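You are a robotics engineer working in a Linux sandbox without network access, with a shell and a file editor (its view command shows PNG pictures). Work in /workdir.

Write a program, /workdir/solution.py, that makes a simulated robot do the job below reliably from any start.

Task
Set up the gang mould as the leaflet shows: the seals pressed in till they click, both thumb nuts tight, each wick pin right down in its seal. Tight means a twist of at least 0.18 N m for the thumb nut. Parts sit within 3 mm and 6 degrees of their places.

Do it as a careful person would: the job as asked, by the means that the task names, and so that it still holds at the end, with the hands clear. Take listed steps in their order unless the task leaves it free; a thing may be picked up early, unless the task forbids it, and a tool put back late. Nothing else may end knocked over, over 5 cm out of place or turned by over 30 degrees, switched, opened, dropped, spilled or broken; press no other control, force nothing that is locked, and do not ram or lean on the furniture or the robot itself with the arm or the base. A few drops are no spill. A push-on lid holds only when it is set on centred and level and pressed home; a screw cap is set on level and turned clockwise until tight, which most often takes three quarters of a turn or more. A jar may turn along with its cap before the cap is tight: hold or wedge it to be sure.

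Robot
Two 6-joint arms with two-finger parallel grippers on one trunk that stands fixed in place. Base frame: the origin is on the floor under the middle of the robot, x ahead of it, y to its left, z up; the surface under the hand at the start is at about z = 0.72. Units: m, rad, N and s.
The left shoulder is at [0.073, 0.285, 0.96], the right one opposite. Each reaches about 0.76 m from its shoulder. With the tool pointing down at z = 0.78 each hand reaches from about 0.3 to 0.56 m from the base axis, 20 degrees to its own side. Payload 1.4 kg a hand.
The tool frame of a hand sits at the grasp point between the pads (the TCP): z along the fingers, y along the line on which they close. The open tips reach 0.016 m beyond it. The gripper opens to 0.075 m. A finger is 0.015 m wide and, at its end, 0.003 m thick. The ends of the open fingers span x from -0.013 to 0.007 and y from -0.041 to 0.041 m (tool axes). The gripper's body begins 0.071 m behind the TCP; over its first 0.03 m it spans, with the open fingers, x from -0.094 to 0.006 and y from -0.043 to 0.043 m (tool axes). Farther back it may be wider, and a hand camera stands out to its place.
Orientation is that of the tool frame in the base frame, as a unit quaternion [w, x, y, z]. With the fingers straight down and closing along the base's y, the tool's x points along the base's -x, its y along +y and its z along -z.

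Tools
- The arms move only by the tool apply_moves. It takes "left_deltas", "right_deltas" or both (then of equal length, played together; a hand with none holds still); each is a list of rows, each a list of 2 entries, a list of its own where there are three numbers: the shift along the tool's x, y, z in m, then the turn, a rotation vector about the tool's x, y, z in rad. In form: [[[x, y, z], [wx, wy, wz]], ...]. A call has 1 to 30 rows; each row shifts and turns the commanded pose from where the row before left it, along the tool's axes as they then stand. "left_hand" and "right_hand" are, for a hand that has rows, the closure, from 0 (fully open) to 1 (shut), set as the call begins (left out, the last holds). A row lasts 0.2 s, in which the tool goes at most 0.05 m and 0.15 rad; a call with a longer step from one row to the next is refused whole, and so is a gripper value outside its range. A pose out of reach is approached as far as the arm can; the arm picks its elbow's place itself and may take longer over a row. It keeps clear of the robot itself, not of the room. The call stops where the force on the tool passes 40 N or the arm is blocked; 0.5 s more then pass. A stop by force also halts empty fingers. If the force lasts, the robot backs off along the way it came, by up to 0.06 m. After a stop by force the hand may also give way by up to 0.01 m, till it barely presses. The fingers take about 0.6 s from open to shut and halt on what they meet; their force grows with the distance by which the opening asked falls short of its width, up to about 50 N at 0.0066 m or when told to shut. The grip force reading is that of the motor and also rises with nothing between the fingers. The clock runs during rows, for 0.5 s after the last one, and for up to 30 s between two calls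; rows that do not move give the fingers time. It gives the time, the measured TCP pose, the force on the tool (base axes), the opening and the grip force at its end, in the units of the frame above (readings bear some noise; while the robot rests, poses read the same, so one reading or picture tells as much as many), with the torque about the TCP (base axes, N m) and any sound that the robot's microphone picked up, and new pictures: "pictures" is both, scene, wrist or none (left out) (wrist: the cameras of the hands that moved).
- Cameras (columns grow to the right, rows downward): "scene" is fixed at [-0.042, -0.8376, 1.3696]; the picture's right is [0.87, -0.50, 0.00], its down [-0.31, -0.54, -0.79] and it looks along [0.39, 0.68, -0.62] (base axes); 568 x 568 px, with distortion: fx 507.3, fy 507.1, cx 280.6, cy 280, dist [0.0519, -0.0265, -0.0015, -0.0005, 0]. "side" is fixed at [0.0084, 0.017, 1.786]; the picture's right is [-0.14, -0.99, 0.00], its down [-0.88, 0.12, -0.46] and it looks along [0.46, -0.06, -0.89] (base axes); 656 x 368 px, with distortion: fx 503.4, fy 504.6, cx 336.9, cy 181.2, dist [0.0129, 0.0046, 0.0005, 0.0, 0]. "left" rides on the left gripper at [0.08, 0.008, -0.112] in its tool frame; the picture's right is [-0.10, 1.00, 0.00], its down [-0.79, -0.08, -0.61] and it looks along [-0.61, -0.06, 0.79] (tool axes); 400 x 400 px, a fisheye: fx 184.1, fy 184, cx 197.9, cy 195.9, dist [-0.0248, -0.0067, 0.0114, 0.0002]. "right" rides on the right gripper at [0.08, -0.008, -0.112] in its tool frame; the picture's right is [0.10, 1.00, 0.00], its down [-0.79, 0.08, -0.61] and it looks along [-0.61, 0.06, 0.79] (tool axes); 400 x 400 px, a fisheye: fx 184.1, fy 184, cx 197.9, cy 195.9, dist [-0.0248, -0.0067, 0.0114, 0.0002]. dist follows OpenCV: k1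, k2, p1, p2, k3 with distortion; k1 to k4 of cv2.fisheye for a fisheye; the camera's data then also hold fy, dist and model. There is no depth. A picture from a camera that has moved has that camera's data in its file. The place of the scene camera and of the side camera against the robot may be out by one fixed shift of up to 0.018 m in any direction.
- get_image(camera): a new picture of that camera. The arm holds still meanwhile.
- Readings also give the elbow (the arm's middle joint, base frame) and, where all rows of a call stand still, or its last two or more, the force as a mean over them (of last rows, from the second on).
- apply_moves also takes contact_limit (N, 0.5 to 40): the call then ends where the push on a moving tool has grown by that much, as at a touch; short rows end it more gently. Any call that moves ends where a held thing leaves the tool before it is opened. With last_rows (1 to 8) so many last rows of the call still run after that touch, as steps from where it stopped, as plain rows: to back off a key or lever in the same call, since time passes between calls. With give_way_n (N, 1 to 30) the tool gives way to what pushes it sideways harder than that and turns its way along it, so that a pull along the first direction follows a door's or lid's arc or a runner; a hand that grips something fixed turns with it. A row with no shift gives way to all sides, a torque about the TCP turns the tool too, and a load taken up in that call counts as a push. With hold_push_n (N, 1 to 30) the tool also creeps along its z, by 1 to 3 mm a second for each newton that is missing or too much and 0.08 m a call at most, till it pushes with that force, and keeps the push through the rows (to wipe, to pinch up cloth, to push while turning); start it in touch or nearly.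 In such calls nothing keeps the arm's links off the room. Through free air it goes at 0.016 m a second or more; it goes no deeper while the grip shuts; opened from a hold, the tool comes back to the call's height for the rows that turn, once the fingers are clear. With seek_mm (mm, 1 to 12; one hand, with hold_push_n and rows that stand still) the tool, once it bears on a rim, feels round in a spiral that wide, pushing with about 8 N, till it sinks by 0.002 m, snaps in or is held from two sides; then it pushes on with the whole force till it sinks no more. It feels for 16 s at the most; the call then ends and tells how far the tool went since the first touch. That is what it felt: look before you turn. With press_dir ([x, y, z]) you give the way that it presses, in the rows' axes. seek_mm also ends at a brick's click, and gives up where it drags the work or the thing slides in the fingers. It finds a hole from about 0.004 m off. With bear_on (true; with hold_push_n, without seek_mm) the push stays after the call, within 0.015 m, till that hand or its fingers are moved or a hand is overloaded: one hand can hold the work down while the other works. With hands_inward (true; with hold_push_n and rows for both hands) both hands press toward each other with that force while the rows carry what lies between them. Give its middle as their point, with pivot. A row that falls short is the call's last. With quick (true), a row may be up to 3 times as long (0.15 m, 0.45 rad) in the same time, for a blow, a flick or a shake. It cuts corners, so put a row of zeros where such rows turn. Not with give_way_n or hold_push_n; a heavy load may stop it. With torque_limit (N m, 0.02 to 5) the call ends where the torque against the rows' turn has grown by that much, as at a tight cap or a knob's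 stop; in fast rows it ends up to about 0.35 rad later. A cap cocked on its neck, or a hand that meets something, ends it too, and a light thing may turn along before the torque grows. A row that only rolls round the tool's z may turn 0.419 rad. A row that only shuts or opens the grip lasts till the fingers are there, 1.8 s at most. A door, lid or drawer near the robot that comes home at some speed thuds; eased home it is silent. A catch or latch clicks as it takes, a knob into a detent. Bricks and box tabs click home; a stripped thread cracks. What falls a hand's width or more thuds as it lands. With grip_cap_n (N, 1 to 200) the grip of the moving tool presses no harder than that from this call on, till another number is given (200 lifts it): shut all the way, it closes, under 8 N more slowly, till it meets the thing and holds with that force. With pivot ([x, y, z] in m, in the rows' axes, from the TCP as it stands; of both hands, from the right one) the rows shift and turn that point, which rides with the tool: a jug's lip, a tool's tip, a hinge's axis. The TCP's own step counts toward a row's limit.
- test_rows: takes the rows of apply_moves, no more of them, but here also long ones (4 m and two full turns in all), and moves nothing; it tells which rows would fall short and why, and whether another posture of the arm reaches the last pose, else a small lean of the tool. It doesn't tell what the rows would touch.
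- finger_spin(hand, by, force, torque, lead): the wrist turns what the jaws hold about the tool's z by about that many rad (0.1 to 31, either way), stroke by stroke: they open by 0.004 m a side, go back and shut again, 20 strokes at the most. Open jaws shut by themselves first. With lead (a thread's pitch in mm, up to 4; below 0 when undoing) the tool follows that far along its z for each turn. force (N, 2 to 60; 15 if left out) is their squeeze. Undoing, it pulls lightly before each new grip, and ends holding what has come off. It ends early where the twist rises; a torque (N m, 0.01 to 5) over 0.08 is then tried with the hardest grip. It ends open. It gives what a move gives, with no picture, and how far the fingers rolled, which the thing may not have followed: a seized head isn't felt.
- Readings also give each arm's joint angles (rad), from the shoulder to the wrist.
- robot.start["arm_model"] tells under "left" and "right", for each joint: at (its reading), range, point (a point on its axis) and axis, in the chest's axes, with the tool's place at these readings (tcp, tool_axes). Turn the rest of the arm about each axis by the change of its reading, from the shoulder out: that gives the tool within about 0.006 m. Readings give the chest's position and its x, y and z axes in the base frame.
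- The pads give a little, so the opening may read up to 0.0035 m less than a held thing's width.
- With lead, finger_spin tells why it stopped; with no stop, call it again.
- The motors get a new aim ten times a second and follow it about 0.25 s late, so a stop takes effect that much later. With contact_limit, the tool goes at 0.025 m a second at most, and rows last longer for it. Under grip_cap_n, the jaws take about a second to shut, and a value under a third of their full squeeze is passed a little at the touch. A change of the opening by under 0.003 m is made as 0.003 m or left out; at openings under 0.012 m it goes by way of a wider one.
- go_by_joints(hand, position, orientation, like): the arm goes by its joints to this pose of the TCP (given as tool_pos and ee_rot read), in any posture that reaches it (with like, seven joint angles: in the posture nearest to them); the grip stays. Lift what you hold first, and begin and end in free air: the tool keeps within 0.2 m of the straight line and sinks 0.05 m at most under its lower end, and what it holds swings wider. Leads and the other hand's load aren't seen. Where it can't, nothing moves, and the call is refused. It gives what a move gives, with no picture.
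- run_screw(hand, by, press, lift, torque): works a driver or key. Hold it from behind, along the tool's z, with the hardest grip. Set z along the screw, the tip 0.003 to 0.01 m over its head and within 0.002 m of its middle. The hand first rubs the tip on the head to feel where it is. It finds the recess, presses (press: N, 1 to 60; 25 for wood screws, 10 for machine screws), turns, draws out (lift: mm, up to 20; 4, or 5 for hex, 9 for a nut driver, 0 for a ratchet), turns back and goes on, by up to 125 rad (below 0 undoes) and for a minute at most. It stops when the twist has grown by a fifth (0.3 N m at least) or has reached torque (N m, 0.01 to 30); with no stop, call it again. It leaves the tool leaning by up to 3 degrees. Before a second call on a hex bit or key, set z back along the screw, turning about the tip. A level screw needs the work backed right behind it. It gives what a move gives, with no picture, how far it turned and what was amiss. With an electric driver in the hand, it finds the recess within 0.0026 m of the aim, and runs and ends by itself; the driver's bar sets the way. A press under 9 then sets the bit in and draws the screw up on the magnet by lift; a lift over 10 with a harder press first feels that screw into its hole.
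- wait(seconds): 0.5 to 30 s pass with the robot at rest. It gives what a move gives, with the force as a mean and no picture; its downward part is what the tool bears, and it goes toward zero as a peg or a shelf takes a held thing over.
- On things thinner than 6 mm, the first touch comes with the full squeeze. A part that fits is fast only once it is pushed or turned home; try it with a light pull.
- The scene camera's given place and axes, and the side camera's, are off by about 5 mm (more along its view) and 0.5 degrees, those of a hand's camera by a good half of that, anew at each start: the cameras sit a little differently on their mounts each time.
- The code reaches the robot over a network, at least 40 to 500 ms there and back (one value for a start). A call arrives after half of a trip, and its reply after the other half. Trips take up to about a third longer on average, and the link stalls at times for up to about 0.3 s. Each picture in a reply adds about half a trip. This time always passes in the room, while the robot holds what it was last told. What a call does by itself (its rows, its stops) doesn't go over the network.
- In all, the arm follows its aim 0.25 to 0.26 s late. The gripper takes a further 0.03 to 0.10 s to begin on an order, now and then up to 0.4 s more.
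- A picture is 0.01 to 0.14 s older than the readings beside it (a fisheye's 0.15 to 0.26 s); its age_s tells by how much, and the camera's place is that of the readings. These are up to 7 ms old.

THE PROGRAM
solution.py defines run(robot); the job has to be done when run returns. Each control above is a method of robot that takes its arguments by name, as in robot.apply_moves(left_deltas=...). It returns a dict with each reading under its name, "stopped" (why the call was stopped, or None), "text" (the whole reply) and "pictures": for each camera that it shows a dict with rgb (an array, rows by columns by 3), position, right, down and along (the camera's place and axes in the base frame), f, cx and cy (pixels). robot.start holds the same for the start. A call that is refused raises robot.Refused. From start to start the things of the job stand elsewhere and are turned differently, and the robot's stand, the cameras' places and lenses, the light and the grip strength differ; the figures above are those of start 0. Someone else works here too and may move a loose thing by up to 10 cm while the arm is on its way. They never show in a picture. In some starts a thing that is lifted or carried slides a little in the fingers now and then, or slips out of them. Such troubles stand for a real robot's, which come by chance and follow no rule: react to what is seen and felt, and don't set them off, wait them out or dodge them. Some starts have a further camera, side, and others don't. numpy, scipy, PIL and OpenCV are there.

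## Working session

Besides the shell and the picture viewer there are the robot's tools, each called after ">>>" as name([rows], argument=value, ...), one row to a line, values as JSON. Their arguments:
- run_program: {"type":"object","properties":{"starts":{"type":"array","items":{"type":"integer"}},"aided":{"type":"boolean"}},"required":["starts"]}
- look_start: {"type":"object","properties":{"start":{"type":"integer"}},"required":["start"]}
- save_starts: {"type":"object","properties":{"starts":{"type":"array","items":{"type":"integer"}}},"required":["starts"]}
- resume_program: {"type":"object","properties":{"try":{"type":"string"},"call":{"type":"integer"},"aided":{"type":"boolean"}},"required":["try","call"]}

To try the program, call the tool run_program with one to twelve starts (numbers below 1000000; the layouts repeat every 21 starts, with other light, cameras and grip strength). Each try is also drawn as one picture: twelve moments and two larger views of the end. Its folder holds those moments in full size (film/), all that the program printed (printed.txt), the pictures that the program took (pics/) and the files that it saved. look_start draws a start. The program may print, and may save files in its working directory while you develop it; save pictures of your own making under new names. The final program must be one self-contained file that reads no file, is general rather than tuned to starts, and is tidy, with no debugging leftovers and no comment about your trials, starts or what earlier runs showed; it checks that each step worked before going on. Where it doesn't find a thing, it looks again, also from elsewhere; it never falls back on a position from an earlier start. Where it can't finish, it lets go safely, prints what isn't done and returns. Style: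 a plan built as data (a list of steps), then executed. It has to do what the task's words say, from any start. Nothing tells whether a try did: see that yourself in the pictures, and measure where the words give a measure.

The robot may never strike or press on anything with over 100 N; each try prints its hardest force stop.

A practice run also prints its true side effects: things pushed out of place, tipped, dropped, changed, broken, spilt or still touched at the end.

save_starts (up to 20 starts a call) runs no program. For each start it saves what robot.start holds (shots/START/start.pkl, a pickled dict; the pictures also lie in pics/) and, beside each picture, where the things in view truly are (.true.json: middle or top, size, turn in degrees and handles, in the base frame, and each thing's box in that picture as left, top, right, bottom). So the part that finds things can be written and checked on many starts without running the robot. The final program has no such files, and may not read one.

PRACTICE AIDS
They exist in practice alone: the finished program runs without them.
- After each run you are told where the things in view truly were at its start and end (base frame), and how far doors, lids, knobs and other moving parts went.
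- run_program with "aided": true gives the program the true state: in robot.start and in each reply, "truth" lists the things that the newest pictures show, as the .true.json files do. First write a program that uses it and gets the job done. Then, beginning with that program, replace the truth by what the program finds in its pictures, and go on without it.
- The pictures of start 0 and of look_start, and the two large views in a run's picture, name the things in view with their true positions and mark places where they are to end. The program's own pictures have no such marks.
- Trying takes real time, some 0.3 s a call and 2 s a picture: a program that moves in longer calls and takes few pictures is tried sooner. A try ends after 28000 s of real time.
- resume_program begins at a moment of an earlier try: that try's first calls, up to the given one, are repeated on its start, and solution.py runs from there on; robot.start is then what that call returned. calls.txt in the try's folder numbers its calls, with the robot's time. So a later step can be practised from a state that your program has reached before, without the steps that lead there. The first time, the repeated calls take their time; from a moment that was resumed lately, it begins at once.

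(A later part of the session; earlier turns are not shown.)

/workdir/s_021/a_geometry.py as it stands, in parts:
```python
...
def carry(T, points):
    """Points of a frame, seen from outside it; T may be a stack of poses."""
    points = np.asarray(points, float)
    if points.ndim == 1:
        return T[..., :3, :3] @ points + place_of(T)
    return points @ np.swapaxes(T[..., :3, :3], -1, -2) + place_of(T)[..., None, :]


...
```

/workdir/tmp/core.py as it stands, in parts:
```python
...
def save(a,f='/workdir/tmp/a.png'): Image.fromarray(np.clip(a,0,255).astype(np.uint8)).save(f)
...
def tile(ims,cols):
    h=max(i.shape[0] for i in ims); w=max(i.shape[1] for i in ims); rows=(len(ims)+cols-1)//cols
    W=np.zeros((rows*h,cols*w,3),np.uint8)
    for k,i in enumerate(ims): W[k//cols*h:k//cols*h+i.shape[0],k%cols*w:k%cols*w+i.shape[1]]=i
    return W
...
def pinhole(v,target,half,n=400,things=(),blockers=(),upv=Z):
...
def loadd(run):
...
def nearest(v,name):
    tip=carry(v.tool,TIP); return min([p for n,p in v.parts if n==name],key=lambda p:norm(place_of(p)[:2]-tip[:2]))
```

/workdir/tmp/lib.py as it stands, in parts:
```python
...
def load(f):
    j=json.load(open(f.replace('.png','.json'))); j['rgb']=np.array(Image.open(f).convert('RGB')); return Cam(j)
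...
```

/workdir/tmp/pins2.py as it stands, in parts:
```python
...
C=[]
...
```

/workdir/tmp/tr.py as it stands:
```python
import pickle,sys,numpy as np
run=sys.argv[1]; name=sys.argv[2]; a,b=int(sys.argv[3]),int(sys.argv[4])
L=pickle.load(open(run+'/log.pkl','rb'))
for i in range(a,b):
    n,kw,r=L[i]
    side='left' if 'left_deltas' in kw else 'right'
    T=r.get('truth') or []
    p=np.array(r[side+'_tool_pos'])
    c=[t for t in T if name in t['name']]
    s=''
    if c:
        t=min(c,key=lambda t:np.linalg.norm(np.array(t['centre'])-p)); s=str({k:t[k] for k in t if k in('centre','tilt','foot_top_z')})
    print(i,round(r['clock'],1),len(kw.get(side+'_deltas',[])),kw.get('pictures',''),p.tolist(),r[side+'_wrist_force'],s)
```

```bash
cd /workdir && for s in 107 112; do echo "--- $s"; awk '/== ck/{n++} n>=9' runs/023_start$s/notes.txt | grep -v "^   look" | cut -c1-230 | head -60; done
```

```text
--- 107
== ck 249 t 458.0 stand_tube
move tube left [0.96, 30.0, 10.0, -52.03] [641.4, 389.0, 720.0] True
   locate tube 154 0.88 [1.5, 2.1, -2.5]
   locate tube 156 0.87 [-0.7, 1.0, -0.0]
   settle 4 [-0.0, 0.5, -0.7]
   gripped 37.1 57.4
   hold 121 0.93 [-0.5, -0.1, -0.4, 0.1, 5.7, -0.1] 37.1 tip [0.4, 0.0, 84.7]
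   ! 262 stopped in row 6 (left hand): the held thing left the tool; the commanded pose is now the measured one
TROUBLE 262 stand tube 4 on its seal the left arm stopped: stopped in row 6 (left hand): the held thing left the tool; the commanded pose is now the measured one
  seen tube 137 [0.23, 0.09] [-0.7, -0.6, 0.4, -2.4, -1.0, -0.0]
TROUBLE 268 stand tube 4 on its seal the tube is not at its place
  found tube [656.0, -288.0] [650.6, -287.8] 1460 0.27
  found tube [342.0, -356.0] [342.6, -355.9] 1047 0.23
  found tube [656.0, -234.0] [655.0, -234.5] 1477 0.31
  found cap [518.0, -402.0] [521.5, -404.8] 445 0.65
  found cap [374.0, -186.0] [374.5, -186.0] 655 0.61
  found cap [320.0, -36.0] [319.4, -37.0] 721 0.67
  found cap [374.0, -362.0] [374.2, -363.0] 458 0.64
  found nut [408.0, -296.0] [409.4, -298.2] 693 0.75
  found nut [544.0, -200.0] [546.9, -201.0] 865 0.83
  found nut [522.0, -414.0] [519.8, -408.2] 239 0.51
move tube right [2.95, 30.0, 0.0, 70.0] [655.0, -234.5, 720.0] [310.0, 45.0, 720.0]
   locate tube 142 0.26 [-2.5, -0.8, 1.1]
TROUBLE 307 stand tube 4 on its seal the tube is not where it was
  found tube [476.0, -382.0] [476.6, -381.9] 900 0.24
  found tube [646.0, -352.0] [646.0, -357.7] 963 0.23
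  found tube [546.0, 40.0] [542.5, 42.4] 390 0.23
  found cap [518.0, -402.0] [521.2, -405.1] 476 0.69
  found cap [374.0, -186.0] [374.4, -186.3] 660 0.63
  found cap [374.0, -362.0] [374.2, -363.3] 521 0.6
  found cap [320.0, -36.0] [319.4, -36.9] 664 0.66
  found nut [544.0, -200.0] [546.9, -200.9] 882 0.86
  found nut [408.0, -296.0] [409.2, -298.1] 712 0.77
  found nut [526.0, -410.0] [522.4, -404.4] 271 0.6
TROUBLE 345 stand tube 4 on its seal no tube is in sight
  found tube [550.0, 42.0] [549.1, 41.9] 302 0.28
  found tube [548.0, -2.0] [552.4, 2.1] 250 0.47
  found tube [466.0, -384.0] [468.7, -383.8] 1327 0.23
  found cap [518.0, -402.0] [521.3, -405.0] 500 0.68
  found cap [374.0, -362.0] [373.6, -362.9] 455 0.64
  found cap [320.0, -38.0] [319.5, -37.0] 632 0.68
  found cap [374.0, -186.0] [374.8, -186.7] 556 0.61
  found nut [408.0, -296.0] [409.3, -298.0] 691 0.8
  found nut [544.0, -200.0] [546.8, -200.9] 795 0.83
  found nut [526.0, -410.0] [526.8, -407.0] 322 0.49
TROUBLE 383 stand tube 4 on its seal no tube is in sight
  found tube [654.0, -288.0] [650.3, -286.8] 1456 0.25
  found tube [340.0, -354.0] [339.6, -352.5] 1065 0.24
  found tube [654.0, -234.0] [653.3, -233.8] 1469 0.29
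  found cap [518.0, -402.0] [521.3, -404.8] 444 0.63
  found cap [374.0, -186.0] [374.5, -186.0] 657 0.62
  found cap [320.0, -36.0] [319.5, -36.9] 723 0.66
  found cap [374.0, -362.0] [374.2, -362.6] 460 0.6
  found nut [408.0, -296.0] [409.2, -298.1] 677 0.76
  found nut [544.0, -200.0] [546.8, -201.1] 868 0.85
  found nut [522.0, -414.0] [518.8, -407.4] 242 0.57
TROUBLE 421 stand tube 4 on its seal no tube is in sight
  found tube [476.0, -384.0] [475.8, -384.7] 879 0.26
  found tube [546.0, 40.0] [546.9, 42.7] 367 0.1
  found tube [644.0, -350.0] [641.9, -354.5] 961 0.23
--- 112
== ck 230 t 409.7 stand_tube
move tube left [3.04, 55.0, -10.0, -22.04] [733.7, 166.5, 720.0] True
   locate tube 158 0.53 [0.0, 6.4, -1.2]
   locate tube 147 0.73 [0.0, 0.0, -5.4]
   settle 4 [-0.7, 1.0, -2.7]
   gripped 36.6 57.5
   hold 119 0.82 [-0.2, 0.0, 0.3, 2.3, -2.4, -3.3] 36.6 tip [0.4, 0.0, 84.7]
   hold 120 0.82 [-0.0, 0.0, 0.1, 0.8, 1.0, -1.2] 36.6 tip [0.1, -0.0, 84.7]
   over [0.5, 0.4, -0.3] [2.3, 1.7, 3.6]
   at [-0.8, 1.0, -9.1] [10.7, 1.4] [0.6, -0.1, -0.9] 36.6 need -4.5
   at [0.3, 1.0, -0.2] [4.1, 0.1] [-2.0, 1.8, 1.0] 36.6 need 3.0
   let go 14.0 [5.2, 6.5, 7.9, 9.2, 10.5, 11.8]
  seen tube 145 [0.77, 0.11] [0.2, -0.8, 0.3, -3.3, -4.2, 0.0]
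TROUBLE 254 stand tube 4 on its seal the tube is not at its place
  found tube [490.0, -42.0] [489.3, -41.0] 1699 0.38
  found tube [580.0, -410.0] [581.0, -411.1] 937 0.33
  found tube [486.0, -96.0] [485.3, -95.4] 573 0.36
  found cap [418.0, -524.0] [421.4, -529.5] 402 0.64
  found cap [386.0, -382.0] [387.7, -384.1] 448 0.67
  found cap [274.0, -440.0] [273.5, -443.3] 288 0.65
  found cap [670.0, -418.0] [677.0, -421.7] 453 0.22
  found nut [476.0, -338.0] [477.5, -340.1] 601 0.82
  found nut [398.0, -322.0] [397.5, -324.0] 622 0.79
  found nut [424.0, -536.0] [421.2, -528.2] 226 0.62
move tube right [1.18, 20.0, 10.0, 47.96] [581.0, -411.1, 720.0] True
   locate tube 92 0.27 [1.4, -0.2, 0.7]
TROUBLE 293 stand tube 4 on its seal the tube is not where it was
  found tube [588.0, -462.0] [585.1, -464.6] 562 0.31
  found tube [580.0, -406.0] [577.0, -406.1] 896 0.38
  found tube [488.0, -98.0] [489.4, -99.3] 479 0.36
  found cap [420.0, -524.0] [422.3, -528.4] 345 0.7
  found cap [274.0, -438.0] [273.6, -443.0] 352 0.6
  found cap [386.0, -382.0] [388.3, -384.0] 417 0.71
  found cap [672.0, -416.0] [678.1, -420.2] 556 0.24
  found nut [476.0, -340.0] [477.9, -340.2] 539 0.77
  found nut [398.0, -322.0] [397.7, -324.0] 678 0.79
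  found nut [424.0, -534.0] [421.4, -528.2] 204 0.61
move tube right [2.04, 25.0, 0.0, 57.96] [585.1, -464.6, 720.0] True
   locate tube 123 0.36 [2.8, 4.5, 0.6]
TROUBLE 333 stand tube 4 on its seal the tube is not where it was
  found tube [580.0, -470.0] [582.0, -468.8] 505 0.34
  found tube [578.0, -528.0] [580.4, -527.8] 406 0.3
  found tube [580.0, -414.0] [580.8, -416.3] 857 0.33
  found cap [420.0, -524.0] [421.7, -529.5] 340 0.69
  found cap [274.0, -438.0] [273.4, -443.1] 286 0.66
  found cap [386.0, -382.0] [388.0, -384.7] 490 0.73
  found cap [672.0, -420.0] [677.8, -420.1] 418 0.3
  found cap [676.0, -202.0] [670.8, -199.7] 687 0.14
  found nut [476.0, -338.0] [477.7, -340.4] 477 0.83
  found nut [398.0, -322.0] [397.6, -324.3] 757 0.78
  found nut [424.0, -536.0] [420.6, -529.8] 191 0.52
  found nut [272.0, -450.0] [274.8, -444.5] 170 0.54
move tube right [2.37, 25.0, 0.0, 57.96] [582.0, -468.8, 720.0] True
   locate tube 132 0.29 [2.2, 1.0, -1.6]
TROUBLE 373 stand tube 4 on its seal the tube is not where it was
  found tube [490.0, -42.0] [489.3, -41.6] 1699 0.38
  found tube [586.0, -594.0] [591.8, -593.3] 530 0.39
  found tube [580.0, -412.0] [580.8, -411.3] 925 0.3
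  found cap [418.0, -524.0] [420.6, -529.1] 397 0.6
  found cap [386.0, -382.0] [387.5, -383.9] 450 0.67
```

```bash
cd /workdir && for s in 116 124; do echo "--- $s"; awk '/== ck.*lay_plate/{n++} n>=1' runs/023_start$s/notes.txt | grep -v -E "^   (look|twist)" | cut -c1-200 | head -90; done
```

```text
--- 116
== ck 257 t 443.0 lay_plate
move nut right [0.19, 10.0, 0.0, 17.73] [416.9, -289.8, 720.0] True
   locate nut 67 0.93 [0.1, -0.3, -0.5]
   locate nut 67 0.85 [-0.0, -0.4, 0.1]
   settle 1 [-0.1, 0.6, -0.3]
   gripped 28.7 22.8
   hold 42 0.93 [-0.1, 0.1, -0.0, -0.3, 9.8, 0.1] 28.7 tip [-0.0, 0.0, 11.7]
   hold 44 0.82 [-0.2, 0.1, 0.6, -0.4, 12.7, 0.1] 28.7 tip [-0.1, -0.1, 11.7]
   over [0.1, 0.0, 0.4] [-2.2, -1.2, -2.7]
   at [0.7, 1.4, -8.8] [0.2, 0.2] [8.3, 1.7, 0.3] 28.7 need -4.5
   at [1.0, 0.5, 12.4] [-1.6, -2.0] [-2.4, -1.8, -0.9] 28.7 need 18.0
   at [1.3, -0.2, 6.4] [-5.5, -2.5] [-3.2, -0.9, -1.1] 28.6 need 10.0
   let go 20.0 [11.9, 13.3, 14.7, 15.7, 14.2, 12.7]
  seen nut 67 [0.6, 0.58] [0.3, -0.1, 7.7, 14.5, -10.8, 0.0]
stroke right 0.74 37 5.0
   ! 320 stopped in row 11 (right hand): the held thing left the tool; the commanded pose is now the measured one
   ! 324 stopped in row 10 (right hand): the held thing left the tool; the commanded pose is now the measured one
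   ! 328 stopped in row 12 (right hand): the held thing left the tool; the commanded pose is now the measured one
   ! 332 stopped in row 3 (right hand): the torque grew by the amount asked; the commanded pose is now the measured one
   ! 336 stopped in row 3 (right hand): the torque grew by the amount asked; the commanded pose is now the measured one
  seen nut 67 [0.66, 0.49] [-0.2, -1.3, 0.6, 22.5, 2.0, -0.0]
== ck 339 t 659.8 fasten_nut
move nut right [1.29, 35.0, 20.0, 37.73] [371.7, -233.5, 720.0] True
   locate nut 75 0.88 [-0.8, -0.1, -0.8]
   locate nut 77 0.82 [0.8, 0.4, -0.0]
   settle 1 [0.0, 0.0, -0.3]
   gripped 29.3 22.1
   hold 51 0.82 [-0.2, 0.0, 0.2, -0.6, -14.8, 0.4] 29.3 tip [-0.4, 0.0, 11.4]
   ! 349 stopped in row 5 (right hand): the held thing left the tool; the commanded pose is now the measured one
TROUBLE 349 screw thumb nut 2 tight the right arm stopped: stopped in row 5 (right hand): the held thing left the tool; the commanded pose is now the measured one
  seen nut 67 [0.24, 0.0] [0.3, -0.9, 6.9, -2.5, 0.7, 0.0]
TROUBLE 356 screw thumb nut 2 tight the nut is not at its place
  found cap [446.0, -366.0] [447.8, -368.3] 552 0.62
  found cap [226.0, -396.0] [225.0, -400.2] 317 0.71
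  found cap [334.0, -338.0] [333.3, -339.7] 395 0.6
  found cap [236.0, -38.0] [235.8, -39.1] 489 0.58
  found nut [354.0, -170.0] [354.1, -170.8] 607 0.57
  found nut [224.0, -404.0] [226.0, -400.6] 182 0.42
move nut left [0.89, 25.0, -70.0, -22.27] [354.1, -170.8, 720.0] True
   locate nut 72 0.39 [-0.0, 0.5, 0.1]
TROUBLE 396 screw thumb nut 2 tight the nut is not where it was
  found cap [444.0, -366.0] [448.0, -368.8] 487 0.73
  found cap [332.0, -340.0] [332.8, -340.4] 542 0.61
  found cap [236.0, -38.0] [235.6, -39.5] 563 0.6
  found cap [224.0, -394.0] [224.7, -396.9] 293 0.59
  found nut [354.0, -170.0] [354.3, -171.6] 807 0.53
  found nut [334.0, -348.0] [335.7, -342.9] 322 0.56
  found nut [224.0, -404.0] [225.7, -400.6] 175 0.46
move nut left [0.9, 25.0, -70.0, -22.27] [354.3, -171.6, 720.0] True
   locate nut 72 0.39 [-0.2, -1.0, -0.8]
TROUBLE 436 screw thumb nut 2 tight the nut is not where it was
  found cap [446.0, -368.0] [447.7, -368.8] 497 0.67
  found cap [224.0, -396.0] [224.1, -398.0] 286 0.64
  found cap [332.0, -340.0] [333.2, -340.1] 435 0.59
  found cap [234.0, -38.0] [235.0, -39.0] 553 0.59
  found nut [354.0, -170.0] [354.4, -172.0] 790 0.52
  found nut [224.0, -406.0] [226.1, -401.7] 170 0.41
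move nut left [0.91, 25.0, -70.0, -22.27] [354.4, -172.0, 720.0] True
   locate nut 72 0.43 [-0.1, 0.4, -0.4]
   locate nut 73 0.33 [0.3, 0.1, -0.2]
TROUBLE 478 screw thumb nut 2 tight the nut is not where it was
  found cap [446.0, -368.0] [447.8, -368.6] 550 0.67
  found cap [226.0, -394.0] [225.4, -398.5] 317 0.67
  found cap [332.0, -338.0] [333.4, -340.3] 396 0.61
  found cap [236.0, -38.0] [235.9, -39.4] 492 0.6
  found nut [354.0, -170.0] [354.0, -171.0] 621 0.57
  found nut [226.0, -404.0] [226.6, -401.0] 180 0.41
move nut left [0.88, 25.0, -70.0, -22.27] [354.0, -171.0, 720.0] True
   locate nut 72 0.4 [-0.3, 1.6, 1.0]
TROUBLE 518 screw thumb nut 2 tight the nut is not where it was
  found cap [446.0, -368.0] [447.9, -368.5] 488 0.67
  found cap [330.0, -340.0] [332.7, -340.1] 538 0.59
  found cap [236.0, -38.0] [235.6, -39.6] 561 0.6
  found cap [224.0, -394.0] [224.9, -396.1] 292 0.53
  found nut [354.0, -170.0] [354.3, -171.6] 800 0.53
  found nut [224.0, -404.0] [224.8, -397.8] 176 0.55
  found nut [332.0, -348.0] [334.7, -343.8] 333 0.51
real 1057 sim 1024.6 calls 556 cpu 73
--- 124
== ck 264 t 543.0 lay_plate
move nut right [0.09, 5.0, -20.0, -0.04] [367.5, -391.5, 720.0] True
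   locate nut 66 0.97 [-1.9, 0.1, 1.7]
   locate nut 66 0.92 [0.4, -0.0, -1.1]
   settle 2 [-0.2, -0.9, -0.2]
   gripped 28.9 22.8
   hold 43 1.0 [-0.7, -0.0, 0.3, -1.1, 5.6, 0.1] 28.9 tip [-0.2, 0.0, 11.7]
   ! 275 stopped in row 6 (right hand): the held thing left the tool; the commanded pose is now the measured one
TROUBLE 275 screw thumb nut 1 tight the right arm stopped: stopped in row 6 (right hand): the held thing left the tool; the commanded pose is now the measured one
  seen nut 67 [0.42, 0.0] [1.1, -2.7, 5.8, -7.1, 2.0, 0.0]
TROUBLE 281 screw thumb nut 1 tight the nut is not at its place
  found cap [300.0, -550.0] [300.6, -556.6] 297 0.66
  found cap [470.0, -484.0] [472.7, -487.6] 429 0.79
  found cap [640.0, -398.0] [645.4, -401.6] 536 0.72
  found cap [260.0, -306.0] [260.0, -309.7] 358 0.69
  found cap [664.0, -102.0] [669.2, -104.7] 642 0.14
  found nut [424.0, -362.0] [426.5, -363.4] 700 0.82
  found nut [376.0, -296.0] [377.7, -299.2] 595 0.54
  found nut [300.0, -564.0] [300.2, -557.3] 170 0.58
  found nut [650.0, -404.0] [644.9, -400.3] 330 0.55
move nut right [0.14, 5.0, -50.0, -0.04] [426.5, -363.4, 720.0] True
   locate nut 66 0.94 [-0.6, -0.3, 1.5]
   locate nut 66 0.95 [0.2, -0.3, -0.8]
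   settle 0 [0.6, 0.1, 1.5]
   gripped 28.9 22.9
   hold 43 0.91 [-0.1, 0.1, 0.4, 0.8, 7.1, -0.1] 28.9 tip [-0.2, 0.0, 12.3]
   hold 43 0.77 [0.3, 0.0, -0.2, 0.3, 7.6, -0.0] 28.5 tip [-0.3, -0.1, 12.7]
   over [-0.4, -0.2, 1.1] [-0.1, 1.5, -2.5]
   at [-1.5, 0.8, -13.0] [9.5, 0.5] [-1.2, -0.2, -1.5] 28.5 need -4.5
   at [-0.7, 0.2, 9.3] [3.6, 0.3] [2.9, 1.7, -0.9] 28.5 need 18.0
   at [-0.4, 0.2, 7.7] [-0.5, 0.2] [-3.6, -0.2, 0.9] 28.5 need 10.0
   let go 20.0 [12.8, 14.3, 15.8, 15.8, 14.3, 12.8]
  seen nut 67 [0.66, 0.53] [0.4, 0.5, 7.1, 6.0, 3.8, 0.0]
stroke right 0.7 37 0.0
   ! 383 stopped in row 11 (right hand): the held thing left the tool; the commanded pose is now the measured one
   ! 387 stopped in row 3 (right hand): the torque grew by the amount asked; the commanded pose is now the measured one
   ! 391 stopped in row 3 (right hand): the torque grew by the amount asked; the commanded pose is now the measured one
  seen nut 66 [0.65, 0.46] [-0.1, -0.0, 0.3, 11.5, 0.6, -0.0]
== ck 394 t 864.6 fasten_nut
move nut right [0.7, 20.0, 20.0, 39.96] [377.7, -299.2, 720.0] True
   locate nut 69 0.49 [0.4, -5.3, -0.5]
   locate nut 72 0.64 [-0.6, -0.2, -5.0]
   settle 2 [-0.2, -0.0, -0.1]
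   gripped 28.5 23.5
   hold 48 0.54 [-0.1, 0.1, 0.6, 0.9, 13.0, -0.4] 28.5 tip [-0.8, 0.0, 11.8]
   hold 48 0.58 [-0.4, -0.1, 0.4, 0.6, -2.6, -0.2] 28.5 tip [-1.1, -0.1, 12.3]
   over [-0.0, 1.1, 0.8] [-3.2, -6.6, 0.6]
   at [-5.6, -2.2, -7.6] [7.6, 3.7] [-0.7, -1.5, 0.1] 28.5 need -4.5
   over [-0.7, -0.4, -0.8] [-2.3, 1.8, 0.0]
   at [-6.0, -2.3, -7.5] [10.2, 2.5] [-3.5, -3.2, -1.7] 28.5 need -4.5
   over [-1.9, 1.8, -0.4] [-3.1, -0.1, -0.1]
   over [-0.8, 0.2, -1.4] [-1.1, -0.7, 0.2]
   at [-6.8, -2.4, -7.6] [9.6, 3.0] [-4.0, -3.1, 0.1] 28.5 need -4.5
   hold 47 0.6 [-0.2, -0.0, 0.2, 0.9, -2.8, -0.3] 28.5 tip [-1.6, -0.0, 12.6]
   over [0.8, -0.5, -0.3] [0.5, 2.6, -0.7]
   at [-1.7, -0.1, -13.3] [3.2, 1.9] [-0.3, 0.6, -1.8] 28.5 need -4.5
   at [-2.3, 1.5, 10.0] [-5.7, -3.5] [8.9, 7.2, 0.0] 28.5 need 18.0
   at [-2.0, 1.3, 1.6] [-9.3, -5.2] [8.8, 6.5, -0.3] 28.5 need 10.0
   let go 20.0 [9.0, 9.0, 9.0, 9.0, 9.0, 9.0]
  seen nut 71 [0.44, 0.31] [0.9, 0.2, 6.0, 11.4, 11.6, 0.0]
stroke left 1.08 33 20.0
TROUBLE 534 screw thumb nut 2 tight the nut does not go tight
  seen nut 67 [0.58, 0.69] [-5.2, 7.0, 0.9, 9.4, 28.7, -0.0]
move nut left [0.51, 20.0, -30.0, -40.04] [468.4, 11.4, 824.9] True
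   locate nut 67 0.52 [0.2, -2.0, -0.8]
   locate nut 66 0.39 [-1.0, 1.1, -0.3]
TROUBLE 544 screw thumb nut 2 tight the nut is not where it was
  seen nut 66 [0.56, 0.71] [-4.0, 6.0, 0.1, 15.9, 13.2, -0.0]
move nut left [0.53, 20.0, -40.0, -40.04] [469.9, 10.4, 824.1] True
   locate nut 66 0.55 [1.3, -1.8, -2.3]
   locate nut 62 0.37 [-0.3, 1.4, 0.4]
TROUBLE 554 screw thumb nut 2 tight the nut is not where it was
  seen nut 70 [0.26, 0.29] [0.7, -0.2, 5.1, 2.9, 16.0, 0.0]
TROUBLE 560 screw thumb nut 2 tight the nut is not at its place
  found cap [300.0, -552.0] [301.5, -557.1] 350 0.68
  found cap [470.0, -484.0] [473.4, -487.6] 321 0.75
  found cap [640.0, -398.0] [645.9, -401.5] 571 0.66
  found cap [260.0, -308.0] [260.4, -309.2] 445 0.64
  found cap [660.0, -136.0] [661.7, -137.3] 848 0.22
  found nut [300.0, -564.0] [300.4, -557.1] 204 0.6
  found nut [478.0, -492.0] [474.7, -488.4] 186 0.56
  found nut [650.0, -404.0] [645.1, -398.8] 340 0.46
TROUBLE 597 screw thumb nut 2 tight no nut is in sight
  found cap [300.0, -550.0] [301.0, -557.4] 288 0.68
  found cap [470.0, -484.0] [473.0, -487.8] 318 0.78
  found cap [640.0, -398.0] [645.1, -401.6] 471 0.71
  found cap [260.0, -308.0] [259.6, -309.4] 353 0.71
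  found nut [300.0, -564.0] [299.4, -556.5] 170 0.55
  found nut [648.0, -406.0] [644.2, -402.7] 274 0.54
  found nut [478.0, -492.0] [478.3, -491.0] 182 0.52
```

View /workdir/runs/023_start107/film.png

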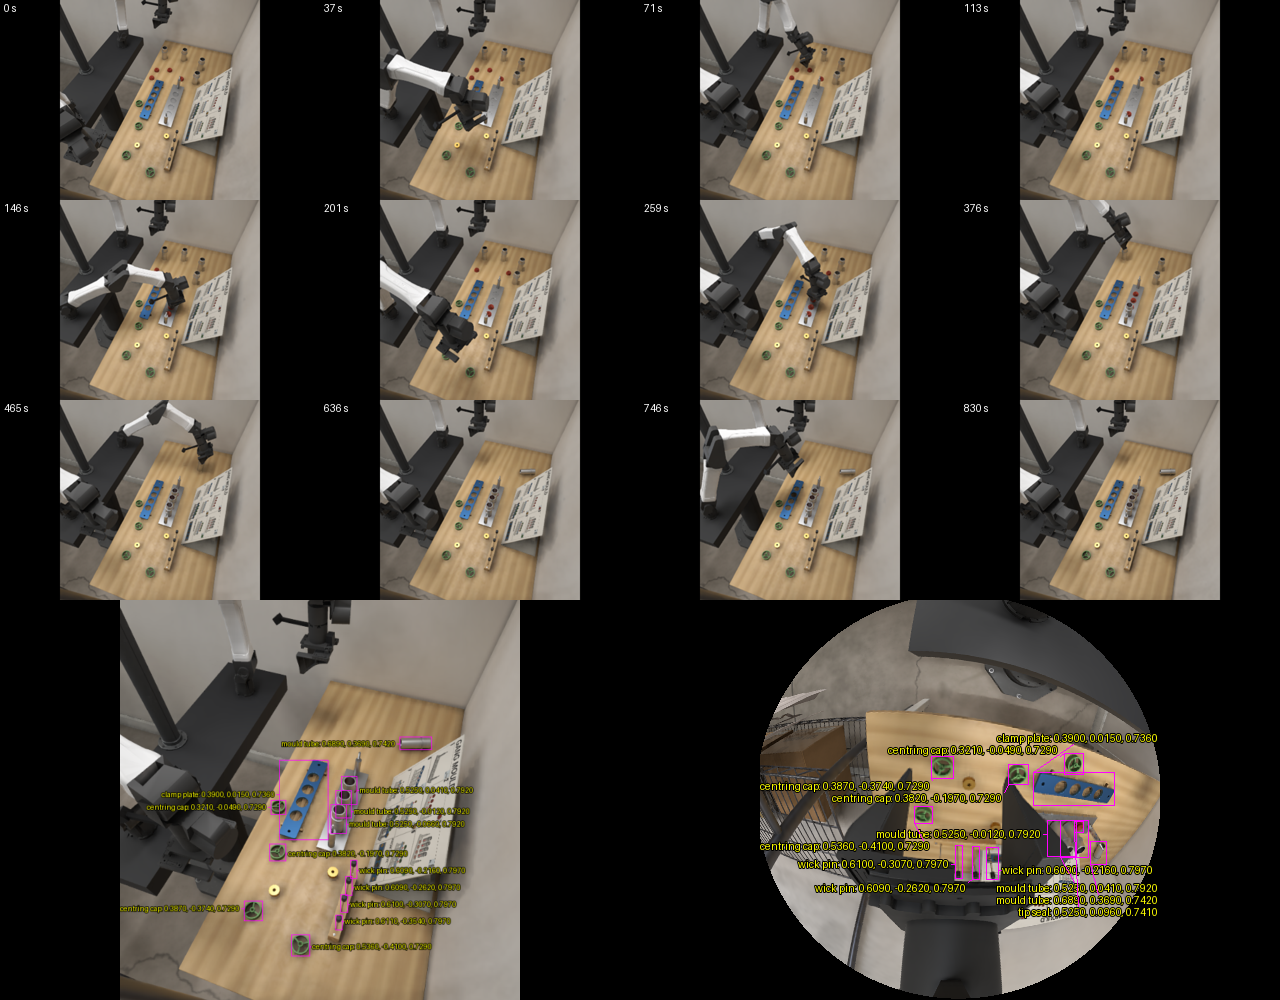

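```bash
cd /workdir
python - <<'E'
import pickle,glob,numpy as np
for run in sorted(glob.glob('runs/0[12]*_start*')):
    try: L=pickle.load(open(run+'/log.pkl','rb'))
    except Exception as e: continue
    for i,(n,kw,r) in enumerate(L):
        if r.get('stopped') and 'left the tool' in r['stopped'] and not kw.get('quick'):
            side='left' if 'left_deltas' in kw else 'right'
            print(run,i,r['clock'],r['stopped'][:30],len(kw[side+'_deltas']),'from',L[i-1][2][side+'_tool_pos'],'to',r[side+'_tool_pos'],r[side+'_gripper_width'],L[i-1][2][side+'_gripper_width'],[l for l in r['text'].split('\n') if 'heard' in l], 'torque_limit' in kw)
E
ls runs | tr '\n' ' '
```

```text
runs/016_start9 12 878.6 stopped in row 6 (right hand): 6 from [0.4807, -0.1775, 0.8513] to [0.4884, -0.192, 0.8505] 0.0 0.0287 [] False
runs/021_start70 95 194.3 stopped in row 6 (left hand):  6 from [0.4713, -0.1051, 0.7798] to [0.4748, -0.1044, 0.7713] 0.0 0.0292 [] False
runs/021_start79 321 649.3 stopped in row 12 (right hand) 12 from [0.421, -0.124, 0.8471] to [0.4378, -0.1096, 0.8484] 0.0 0.0287 [] True
runs/023_start107 262 481.0 stopped in row 6 (left hand):  15 from [0.6255, 0.3917, 0.8235] to [0.5995, 0.274, 0.9146] 0.0 0.0371 [] False
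runs/023_start112 89 159.4 stopped in row 3 (right hand): 3 from [0.4097, 0.127, 0.7527] to [0.4103, 0.1276, 0.7528] 0.029 0.0506 [] False
runs/023_start116 324 626.1 stopped in row 10 (right hand) 12 from [0.4738, -0.1687, 0.8495] to [0.4901, -0.1577, 0.851] 0.0 0.0289 [] True
runs/023_start116 349 677.5 stopped in row 5 (right hand): 14 from [0.3836, -0.2397, 0.7515] to [0.4084, -0.142, 0.8241] 0.0 0.0293 [] False
runs/023_start124 275 568.2 stopped in row 6 (right hand): 9 from [0.3658, -0.3969, 0.7556] to [0.4291, -0.3122, 0.8666] 0.0 0.0289 [] False
003_start1 004_start26 004_start7 004_start9 005_start9 006_start13 006_start46 006_start48 006_start5 006_start52 006_start53 006_start56 006_start59 007_start9 008_start9 009_start9 010_start9 011_start9 012_start9 013_start9 014_start9 015_start9 016_start9 017_start9 018_start10 018_start2 018_start3 018_start9 019_start10 019_start2 019_start3 019_start9 020_start10 020_start2 020_start22 020_start25 020_start28 020_start3 020_start31 020_start9 021_start63 021_start64 021_start67 021_start69 021_start70 021_start72 021_start75 021_start77 021_start79 021_start81 022_start89 022_start92 022_start95 022_start97 023_start107 023_start110 023_start112 023_start113 023_start116 023_start118 023_start120 023_start122 023_start124 023_start125 
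```

```bash
cd /workdir && cat tmp/hold_test.py | head -12; grep -n "locate nut" -B1 runs/023_start116/notes.txt | tail -12 | cut -c1-150;  grep -n "locate nut" -B1 runs/023_start124/notes.txt | tail -22 | cut -c1-150
```

```text
exec(open('/workdir/tmp/core.py').read())
import re
KD=dict(seal=SEALS,tube=TUBES,nut=NUTS,cap=CAPS,pin=PINS,plate=PLATES)
def cases(runs):
    for run in runs:
        D=loadd(run); kind=None; look=None
        for l in open(run+'/notes.txt'):
            w=l.split()
            if not w: continue
            if w[0] in('move','out'): kind=w[1]
            if w[0]=='drag': kind='pin'
            if w[0]=='look': look=int(w[1])
304:   locate nut 72 0.39 [-0.0, 0.5, 0.1]
--
330-   look 436 (267, 0.9, [2.0, 0.9, -1.0])
331:   locate nut 72 0.39 [-0.2, -1.0, -0.8]
--
356-   look 476 (257, 0.88, [1.6, 1.2, -1.1])
357:   locate nut 72 0.43 [-0.1, 0.4, -0.4]
358-   look 478 (148, 0.89, [0.5, -0.5, -0.1])
359:   locate nut 73 0.33 [0.3, 0.1, -0.2]
--
384-   look 518 (255, 0.91, [1.5, 1.0, -1.1])
385:   locate nut 72 0.4 [-0.3, 1.6, 1.0]
222-   look 268 (174, 0.89, [0.4, 0.5, -0.3])
223:   locate nut 66 0.92 [0.4, -0.0, -1.1]
--
259-   look 321 (98, 0.91, [0.2, -1.0, 0.3])
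260:   locate nut 66 0.94 [-0.6, -0.3, 1.5]
261-   look 323 (74, 0.89, [0.1, 0.6, -0.3])
262:   locate nut 66 0.95 [0.2, -0.3, -0.8]
--
306-   look 396 (136, 0.96, [0.6, 0.6, 1.3])
307:   locate nut 69 0.49 [0.4, -5.3, -0.5]
308-   look 398 (116, 0.91, [0.5, -0.0, -0.6])
309:   locate nut 72 0.64 [-0.6, -0.2, -5.0]
--
384-   look 542 (384, 0.96, [-0.1, -0.4, 0.2])
385:   locate nut 67 0.52 [0.2, -2.0, -0.8]
386-   look 544 (366, 0.96, [0.7, 0.4, -0.2])
387:   locate nut 66 0.39 [-1.0, 1.1, -0.3]
--
392-   look 552 (346, 0.95, [-0.2, -0.4, -0.0])
393:   locate nut 66 0.55 [1.3, -1.8, -2.3]
394-   look 554 (314, 0.94, [0.3, 0.3, 0.5])
395:   locate nut 62 0.37 [-0.3, 1.4, 0.4]
```

```bash
cd /workdir && cat > tmp/v2.py <<'E'
# v2.py run:look:kind ... crop around the nearest part, without and with overlay
exec(open('/workdir/tmp/core.py').read())
ims=[];C={}
for a in sys.argv[1:]:
    run,look,kn=a.split(':'); run=glob.glob('runs/%s'%run)[0]
    if run not in C: C[run]=loadd(run)
    v=C[run][int(look)]; pose=nearest(v,kn)
    ims.append(pinhole(v,carry(pose,[0,0,dict(pin=.137,tube=.09).get(kn,.008)]),.04,300))
save(tile(ims,4))
E
python tmp/v2.py 023_start116:476:nut 023_start116:478:nut 023_start124:396:nut 023_start124:398:nut 023_start124:542:nut 023_start124:544:nut 023_start124:321:nut 023_start124:323:nut; grep -n -B12 -A6 "! 89 " runs/023_start112/notes.txt | cut -c1-170; python tmp/tr.py runs/023_start112 seal 80 95
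```

```text
62-   ! 77 heard: snap
63-   at [-1.5, 1.2, -9.5] [-1.5, -6.2] [-0.5, -0.1, 28.1] 29.7 need 0
64-   let go 20.0 [5.6, 5.6, 5.6, 5.6, 5.6, 5.7]
65-   look 81 (289, 0.91, [-0.1, -0.3, -0.8])
66-  seen seal 66 [0.73, 0.87] [0.4, 0.3, -0.4, 4.8, -1.7, 0.0]
67-== ck 81 t 143.9 press_seal
68-move seal right [0.58, 20.0, 60.0, 17.96] [418.1, 129.0, 720.0] True
69-   look 83 (67, 0.99, [1.7, -0.8, 0.0])
70-   locate seal 62 0.79 [0.4, 2.1, -0.6]
71-   look 85 None
72-   locate seal 61 0.75 [-0.5, 0.2, 0.3]
73-   settle 2 [-0.4, -0.8, -0.2]
74:   ! 89 stopped in row 3 (right hand): the held thing left the tool; the commanded pose is now the measured one
75-   gripped 29.0 4.7
76-   press 10 0.0 60.5 154.2 [-0.28, -0.39, 1.0]
77-   look 94 (44, 1.0, [-0.9, 0.4, -1.6])
78-   hold 44 0.98 [-1.0, 0.2, -0.4, -1.0, -4.8, 0.3] 27.8 tip [-0.1, 0.0, 14.9]
79-   look 97 (287, 0.83, [3.2, 1.9, -0.2])
80-   hold 43 1.0 [-0.0, -0.1, 0.1, 0.4, -3.8, -0.1] 29.2 tip [-1.0, -0.2, 14.2]
80 143.1 5  [0.4741, -0.2143, 0.7912] [6.1, 2.0, -2.8] {'centre': [0.475, -0.216, 0.741], 'tilt': 0, 'foot_top_z': [0.732, 0.75]}
81 143.9 1 wrist [0.474, -0.2138, 0.7912] [1.6, 0.4, -1.3] {'centre': [0.475, -0.216, 0.741], 'tilt': 0, 'foot_top_z': [0.732, 0.75]}
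82 148.3 13  [0.4052, 0.1107, 0.7925] [-2.5, -2.5, 1.2] {'centre': [0.416, 0.116, 0.729], 'tilt': 0, 'foot_top_z': [0.72, 0.738]}
83 149.2 1 wrist [0.4054, 0.1105, 0.7927] [-1.6, -2.1, 0.7] {'centre': [0.416, 0.116, 0.729], 'tilt': 0, 'foot_top_z': [0.72, 0.738]}
84 151.0 5  [0.4116, 0.1253, 0.7551] [-2.8, -3.6, 1.4] {'centre': [0.416, 0.116, 0.729], 'tilt': 0, 'foot_top_z': [0.72, 0.738]}
85 151.8 1 wrist [0.412, 0.1258, 0.7548] [-2.4, -2.8, 0.2] {'centre': [0.416, 0.116, 0.729], 'tilt': 0, 'foot_top_z': [0.72, 0.738]}
86 152.8 1  [0.412, 0.1258, 0.7548] [-1.8, -3.1, 0.0] {'centre': [0.416, 0.116, 0.729], 'tilt': 0, 'foot_top_z': [0.72, 0.738]}
87 154.8 7  [0.4086, 0.1269, 0.7505] [-1.2, -1.0, 0.8] {'centre': [0.416, 0.116, 0.729], 'tilt': 0, 'foot_top_z': [0.72, 0.738]}
88 156.8 7  [0.4097, 0.127, 0.7527] [-1.2, -2.2, -0.1] {'centre': [0.416, 0.116, 0.729], 'tilt': 0, 'foot_top_z': [0.72, 0.738]}
89 159.4 3  [0.4103, 0.1276, 0.7528] [-1.8, -2.2, 0.3] {'centre': [0.415, 0.119, 0.729], 'tilt': 0, 'foot_top_z': [0.72, 0.738]}
90 161.2 6  [0.4097, 0.1263, 0.7494] [1.0, 1.6, 9.4] {'centre': [0.415, 0.119, 0.729], 'tilt': 0, 'foot_top_z': [0.72, 0.738]}
91 162.4 3  [0.4092, 0.1265, 0.7494] [-0.7, -0.7, 9.6] {'centre': [0.415, 0.119, 0.729], 'tilt': 0, 'foot_top_z': [0.72, 0.738]}
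92 163.4 2  [0.4107, 0.1272, 0.753] [2.1, 2.0, 1.4] {'centre': [0.415, 0.119, 0.729], 'tilt': 0, 'foot_top_z': [0.72, 0.738]}
93 164.3 1  [0.408, 0.1233, 0.7562] [-2.2, -2.8, -0.7] {'centre': [0.411, 0.115, 0.732], 'tilt': 1, 'foot_top_z': [0.722, 0.741]}
94 165.1 1 wrist [0.4071, 0.1244, 0.7565] [-5.5, -5.0, -1.1] {'centre': [0.412, 0.115, 0.733], 'tilt': 1, 'foot_top_z': [0.723, 0.742]}
```

View /workdir/tmp/a.png

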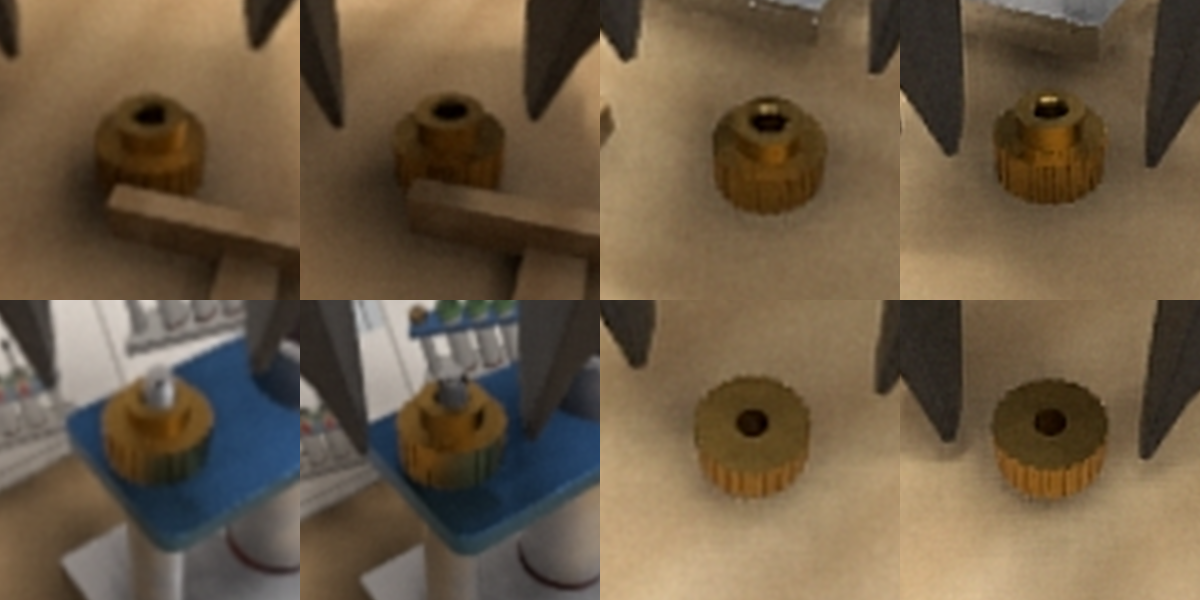

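```bash
cd /workdir && awk '/== ck.*set_cap/{n++} n>=3' runs/023_start110/notes.txt | cut -c1-250 | head -24; echo; grep -n -B14 -A12 "TROUBLE.*seal 1" runs/023_start122/notes.txt | cut -c1-200 | head -70; echo; grep -n -B8 -A16 "TROUBLE.*nut" runs/023_start113/notes.txt | cut -c1-200
```

```text
== ck 525 t 1165.4 set_cap
move cap right [1.38, 0.0, 80.0, -38.05] [202.4, -0.5, 720.0] True
   ! 526 right hand out of reach, approached as far as the arm can: row 9 (row 9: the arm would meet the robot's body; short by 0.007 m and 0.017 rad)
TROUBLE 526 set cap 4 on its tube the right arm stopped: right hand out of reach, approached as far as the arm can
move cap right [1.51, 0.0, 80.0, -38.05] [202.4, -0.5, 720.0] True
   ! 531 right hand out of reach, approached as far as the arm can: row 1 (row 1: the arm would meet the robot's body; short by 0.015 m and 0.0 rad)
TROUBLE 531 set cap 4 on its tube the right arm stopped: right hand out of reach, approached as far as the arm can
move cap right [1.51, 0.0, 80.0, -38.05] [202.4, -0.5, 720.0] True
   ! 536 right hand out of reach, approached as far as the arm can: row 1 (row 1: the arm would meet the robot's body; short by 0.005 m and 0.0 rad)
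TROUBLE 536 set cap 4 on its tube the right arm stopped: right hand out of reach, approached as far as the arm can
move cap right [1.51, 0.0, 80.0, -38.05] [202.4, -0.5, 720.0] True
   ! 541 right hand out of reach, approached as far as the arm can: row 3 (row 3: the arm would meet the robot's body; short by 0.016 m and 0.0 rad)
TROUBLE 541 set cap 4 on its tube the right arm stopped: right hand out of reach, approached as far as the arm can
move cap right [1.51, 0.0, 80.0, -38.05] [202.4, -0.5, 720.0] True
   ! 546 right hand out of reach, approached as far as the arm can: row 3 (row 3: the arm would meet the robot's body; short by 0.018 m and 0.0 rad)
TROUBLE 546 set cap 4 on its tube the right arm stopped: right hand out of reach, approached as far as the arm can
move cap right [1.51, 0.0, 80.0, -38.05] [202.4, -0.5, 720.0] True
   ! 551 right hand out of reach, approached as far as the arm can: row 3 (row 3: the arm would meet the robot's body; short by 0.023 m and 0.0 rad)
TROUBLE 551 set cap 4 on its tube the right arm stopped: right hand out of reach, approached as far as the arm can
real 1323 sim 1212.1 calls 556 cpu 57

13-  found cap [394.0, -250.0] [395.3, -250.6] 581 0.58
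14-  found cap [704.0, -306.0] [713.0, -308.5] 627 0.5
15-  found nut [462.0, -322.0] [463.5, -323.9] 602 0.76
16-  found nut [492.0, -248.0] [494.6, -249.3] 816 0.78
17-  found nut [336.0, -472.0] [335.8, -465.2] 170 0.46
18-== ck 36 t 52.3 survey
19-== ck 36 t 52.3 bring_out
20-move seal left [1.65, 40.0, 0.0, -50.07] [428.5, 267.8, 720.0] True
21-   look 38 (306, 0.73, [0.3, -1.1, 1.5])
22-   locate seal 61 0.79 [5.2, -2.3, -1.5]
23-   look 40 (260, 0.78, [-0.1, -1.1, -0.2])
24-   locate seal 61 0.84 [-1.6, 0.2, 1.4]
25-   settle 0 [-0.3, -0.6, -0.8]
26-   gripped 0.0 9.3
27:TROUBLE 42 press seal 1 in till it clicks the fingers missed the seal
28-   look 48 (383, 0.86, [0.2, -1.7, -1.1])
29-   look 50 (71, 0.87, [-0.9, -1.0, 0.5])
30-   look 52 (410, 0.79, [-0.5, 1.6, 1.1])
31-   look 54 (403, 0.86, [0.1, 0.3, 0.1])
32-   look 56 (395, 0.85, [1.0, 0.7, -0.2])
33-   look 58 (303, 0.71, [0.0, 0.5, -0.2])
34-   look 60 (390, 0.86, [-0.5, -0.8, -0.2])
35-   look 62 (332, 0.86, [-0.9, -0.3, 0.3])
36-   look 65 (370, 0.87, [0.2, -0.5, -1.2])
37-   look 67 (110, 0.98, [-0.2, 0.4, 0.6])
38-   look 69 (442, 0.85, [0.5, -1.0, -0.4])
39-   look 71 (436, 0.89, [0.0, -0.8, 0.3])
--
75-   over [-0.2, -2.0, 1.7] [-1.1, -2.7, 1.7]
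76-   over [-0.8, 0.1, -0.2] [1.8, 5.7, 1.7]
77-   at [1.9, -2.0, -2.2] [-10.8, 6.7] [8.5, -8.2, -0.9] 30.2 need -1.6
78-   press 18 0.8 71.5 90.5 [-0.59, 0.6, 1.0]
79-   at [2.3, -3.2, -2.5] [-18.9, 10.3] [-2.5, 2.0, 15.7] 30.2 need 0
80-   press 22 0.8 87.3 110.7 [-0.59, 0.6, 1.0]
81-   at [3.1, -2.8, -4.1] [-21.3, 9.4] [-6.2, 4.6, 18.5] 30.2 need 0
82-   press 26 1.0 72.1 31.4 [-0.59, 0.6, 1.0]
83-   at [4.1, -4.8, -4.9] [-21.3, 9.3] [-17.5, 16.7, 22.5] 30.4 need 0
84-   press 30 1.0 83.1 36.2 [-0.59, 0.6, 1.0]
85-   at [4.3, -5.8, -5.3] [-24.6, 12.8] [-15.4, 15.1, 25.5] 30.2 need 0
86-   press 33 1.0 91.3 39.8 [-0.59, 0.6, 1.0]
87-   at [5.0, -6.5, -5.7] [-31.2, 17.9] [-11.5, 11.5, 27.8] 30.4 need 0
88-   ! 105 stopped in row 2 (left hand): the force on the tool passed its limit at 40 N (the readings are from after the stop); the commanded pose is now the measured one
89:TROUBLE 105 press seal 1 in till it clicks the left arm stopped: stopped in row 2 (left hand): the force on the tool passed its limit at 40 N (the readings are from after the stop); the commanded p
90-   look 112 (209, 0.74, [-4.4, -1.9, -1.2])
91-  seen seal 67 [0.73, 0.77] [0.2, 0.2, 1.7, -14.1, -2.9, 0.0]
92-move seal right [1.04, 0.0, 130.0, 129.93] [518.3, -126.8, 733.7] True
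93-   look 114 (193, 0.87, [-0.9, -0.4, -0.4])
94-   locate seal 67 0.76 [-0.2, -0.2, 0.7]
95-   look 116 (161, 0.79, [-0.3, 0.7, 1.1])
96-   locate seal 64 0.73 [-0.2, 0.3, -0.3]
97-   settle 2 [0.7, -1.0, 0.4]
98-   gripped 30.8 3.8
99-   press 10 0.0 42.8 94.2 [-0.28, 0.04, 1.0]
100-   look 125 (177, 0.82, [-0.8, 1.1, -1.1])
101-   hold 39 0.72 [1.3, 0.1, 1.0, -0.1, -1.9, -0.1] 30.4 tip [-3.5, 0.0, 12.5]

273-   over [0.6, 2.0, 1.5] [-3.9, -10.4, -4.5]
274-   over [-0.2, 0.9, -0.7] [2.1, 0.3, 0.4]
275-   at [-2.0, -0.6, -13.8] [9.3, 6.8] [1.0, 0.5, -0.3] 28.6 need -4.5
276-   at [-1.2, -0.6, 7.9] [5.1, 6.6] [-0.1, 0.0, 0.4] 28.6 need 18.0
277-   at [-1.2, -0.4, 7.8] [1.5, 4.9] [3.6, 2.1, 2.9] 28.6 need 10.0
278-   let go 20.0 [14.2, 15.3, 16.4, 15.2, 13.7, 12.2]
279-   look 324 (395, 0.95, [-0.3, -0.1, 0.1])
280-  seen nut 68 [0.81, 0.65] [-6.1, -3.3, 13.9, -20.9, 39.8, -0.0]
281:TROUBLE 324 screw thumb nut 1 tight the nut does not sit right
282-   look 330 (397, 0.94, [-0.2, 0.9, 0.2])
283-  seen nut 66 [0.64, 0.64] [-0.5, 0.6, 7.1, 5.1, -6.1, 0.0]
284-stroke right 0.91 33 15.0
285-   look 332 (398, 0.98, [-3.6, 0.8, 1.3])
286-   look 334 (255, 0.99, [1.2, -1.8, -0.2])
287-   twist {'grip_cap_n': 15, 'quick': True} 9 0.1 8 28.7
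288-   twist {'grip_cap_n': 15, 'quick': True} 9 0.09 8 29.3
289-   twist {'grip_cap_n': 15, 'quick': True} 9 -0.04 8 29.5
290-   twist {'grip_cap_n': 15, 'quick': True} 9 0.1 8 28.6
291-   twist {'grip_cap_n': 15, 'quick': True} 9 0.11 8 29.3
292-   twist {'grip_cap_n': 15, 'quick': True} 9 0.07 8 29.4
293-   twist {'grip_cap_n': 15, 'quick': True} 9 0.1 8 28.7
294-   twist {'grip_cap_n': 15, 'quick': True} 9 0.08 8 29.0
295-   twist {'grip_cap_n': 15, 'quick': True} 9 0.12 8 29.3
296-   twist {'torque_limit': 0.25} 13 0.11 12 28.7
297-   twist {'grip_cap_n': 15, 'quick': True} 9 0.1 8 29.1
```

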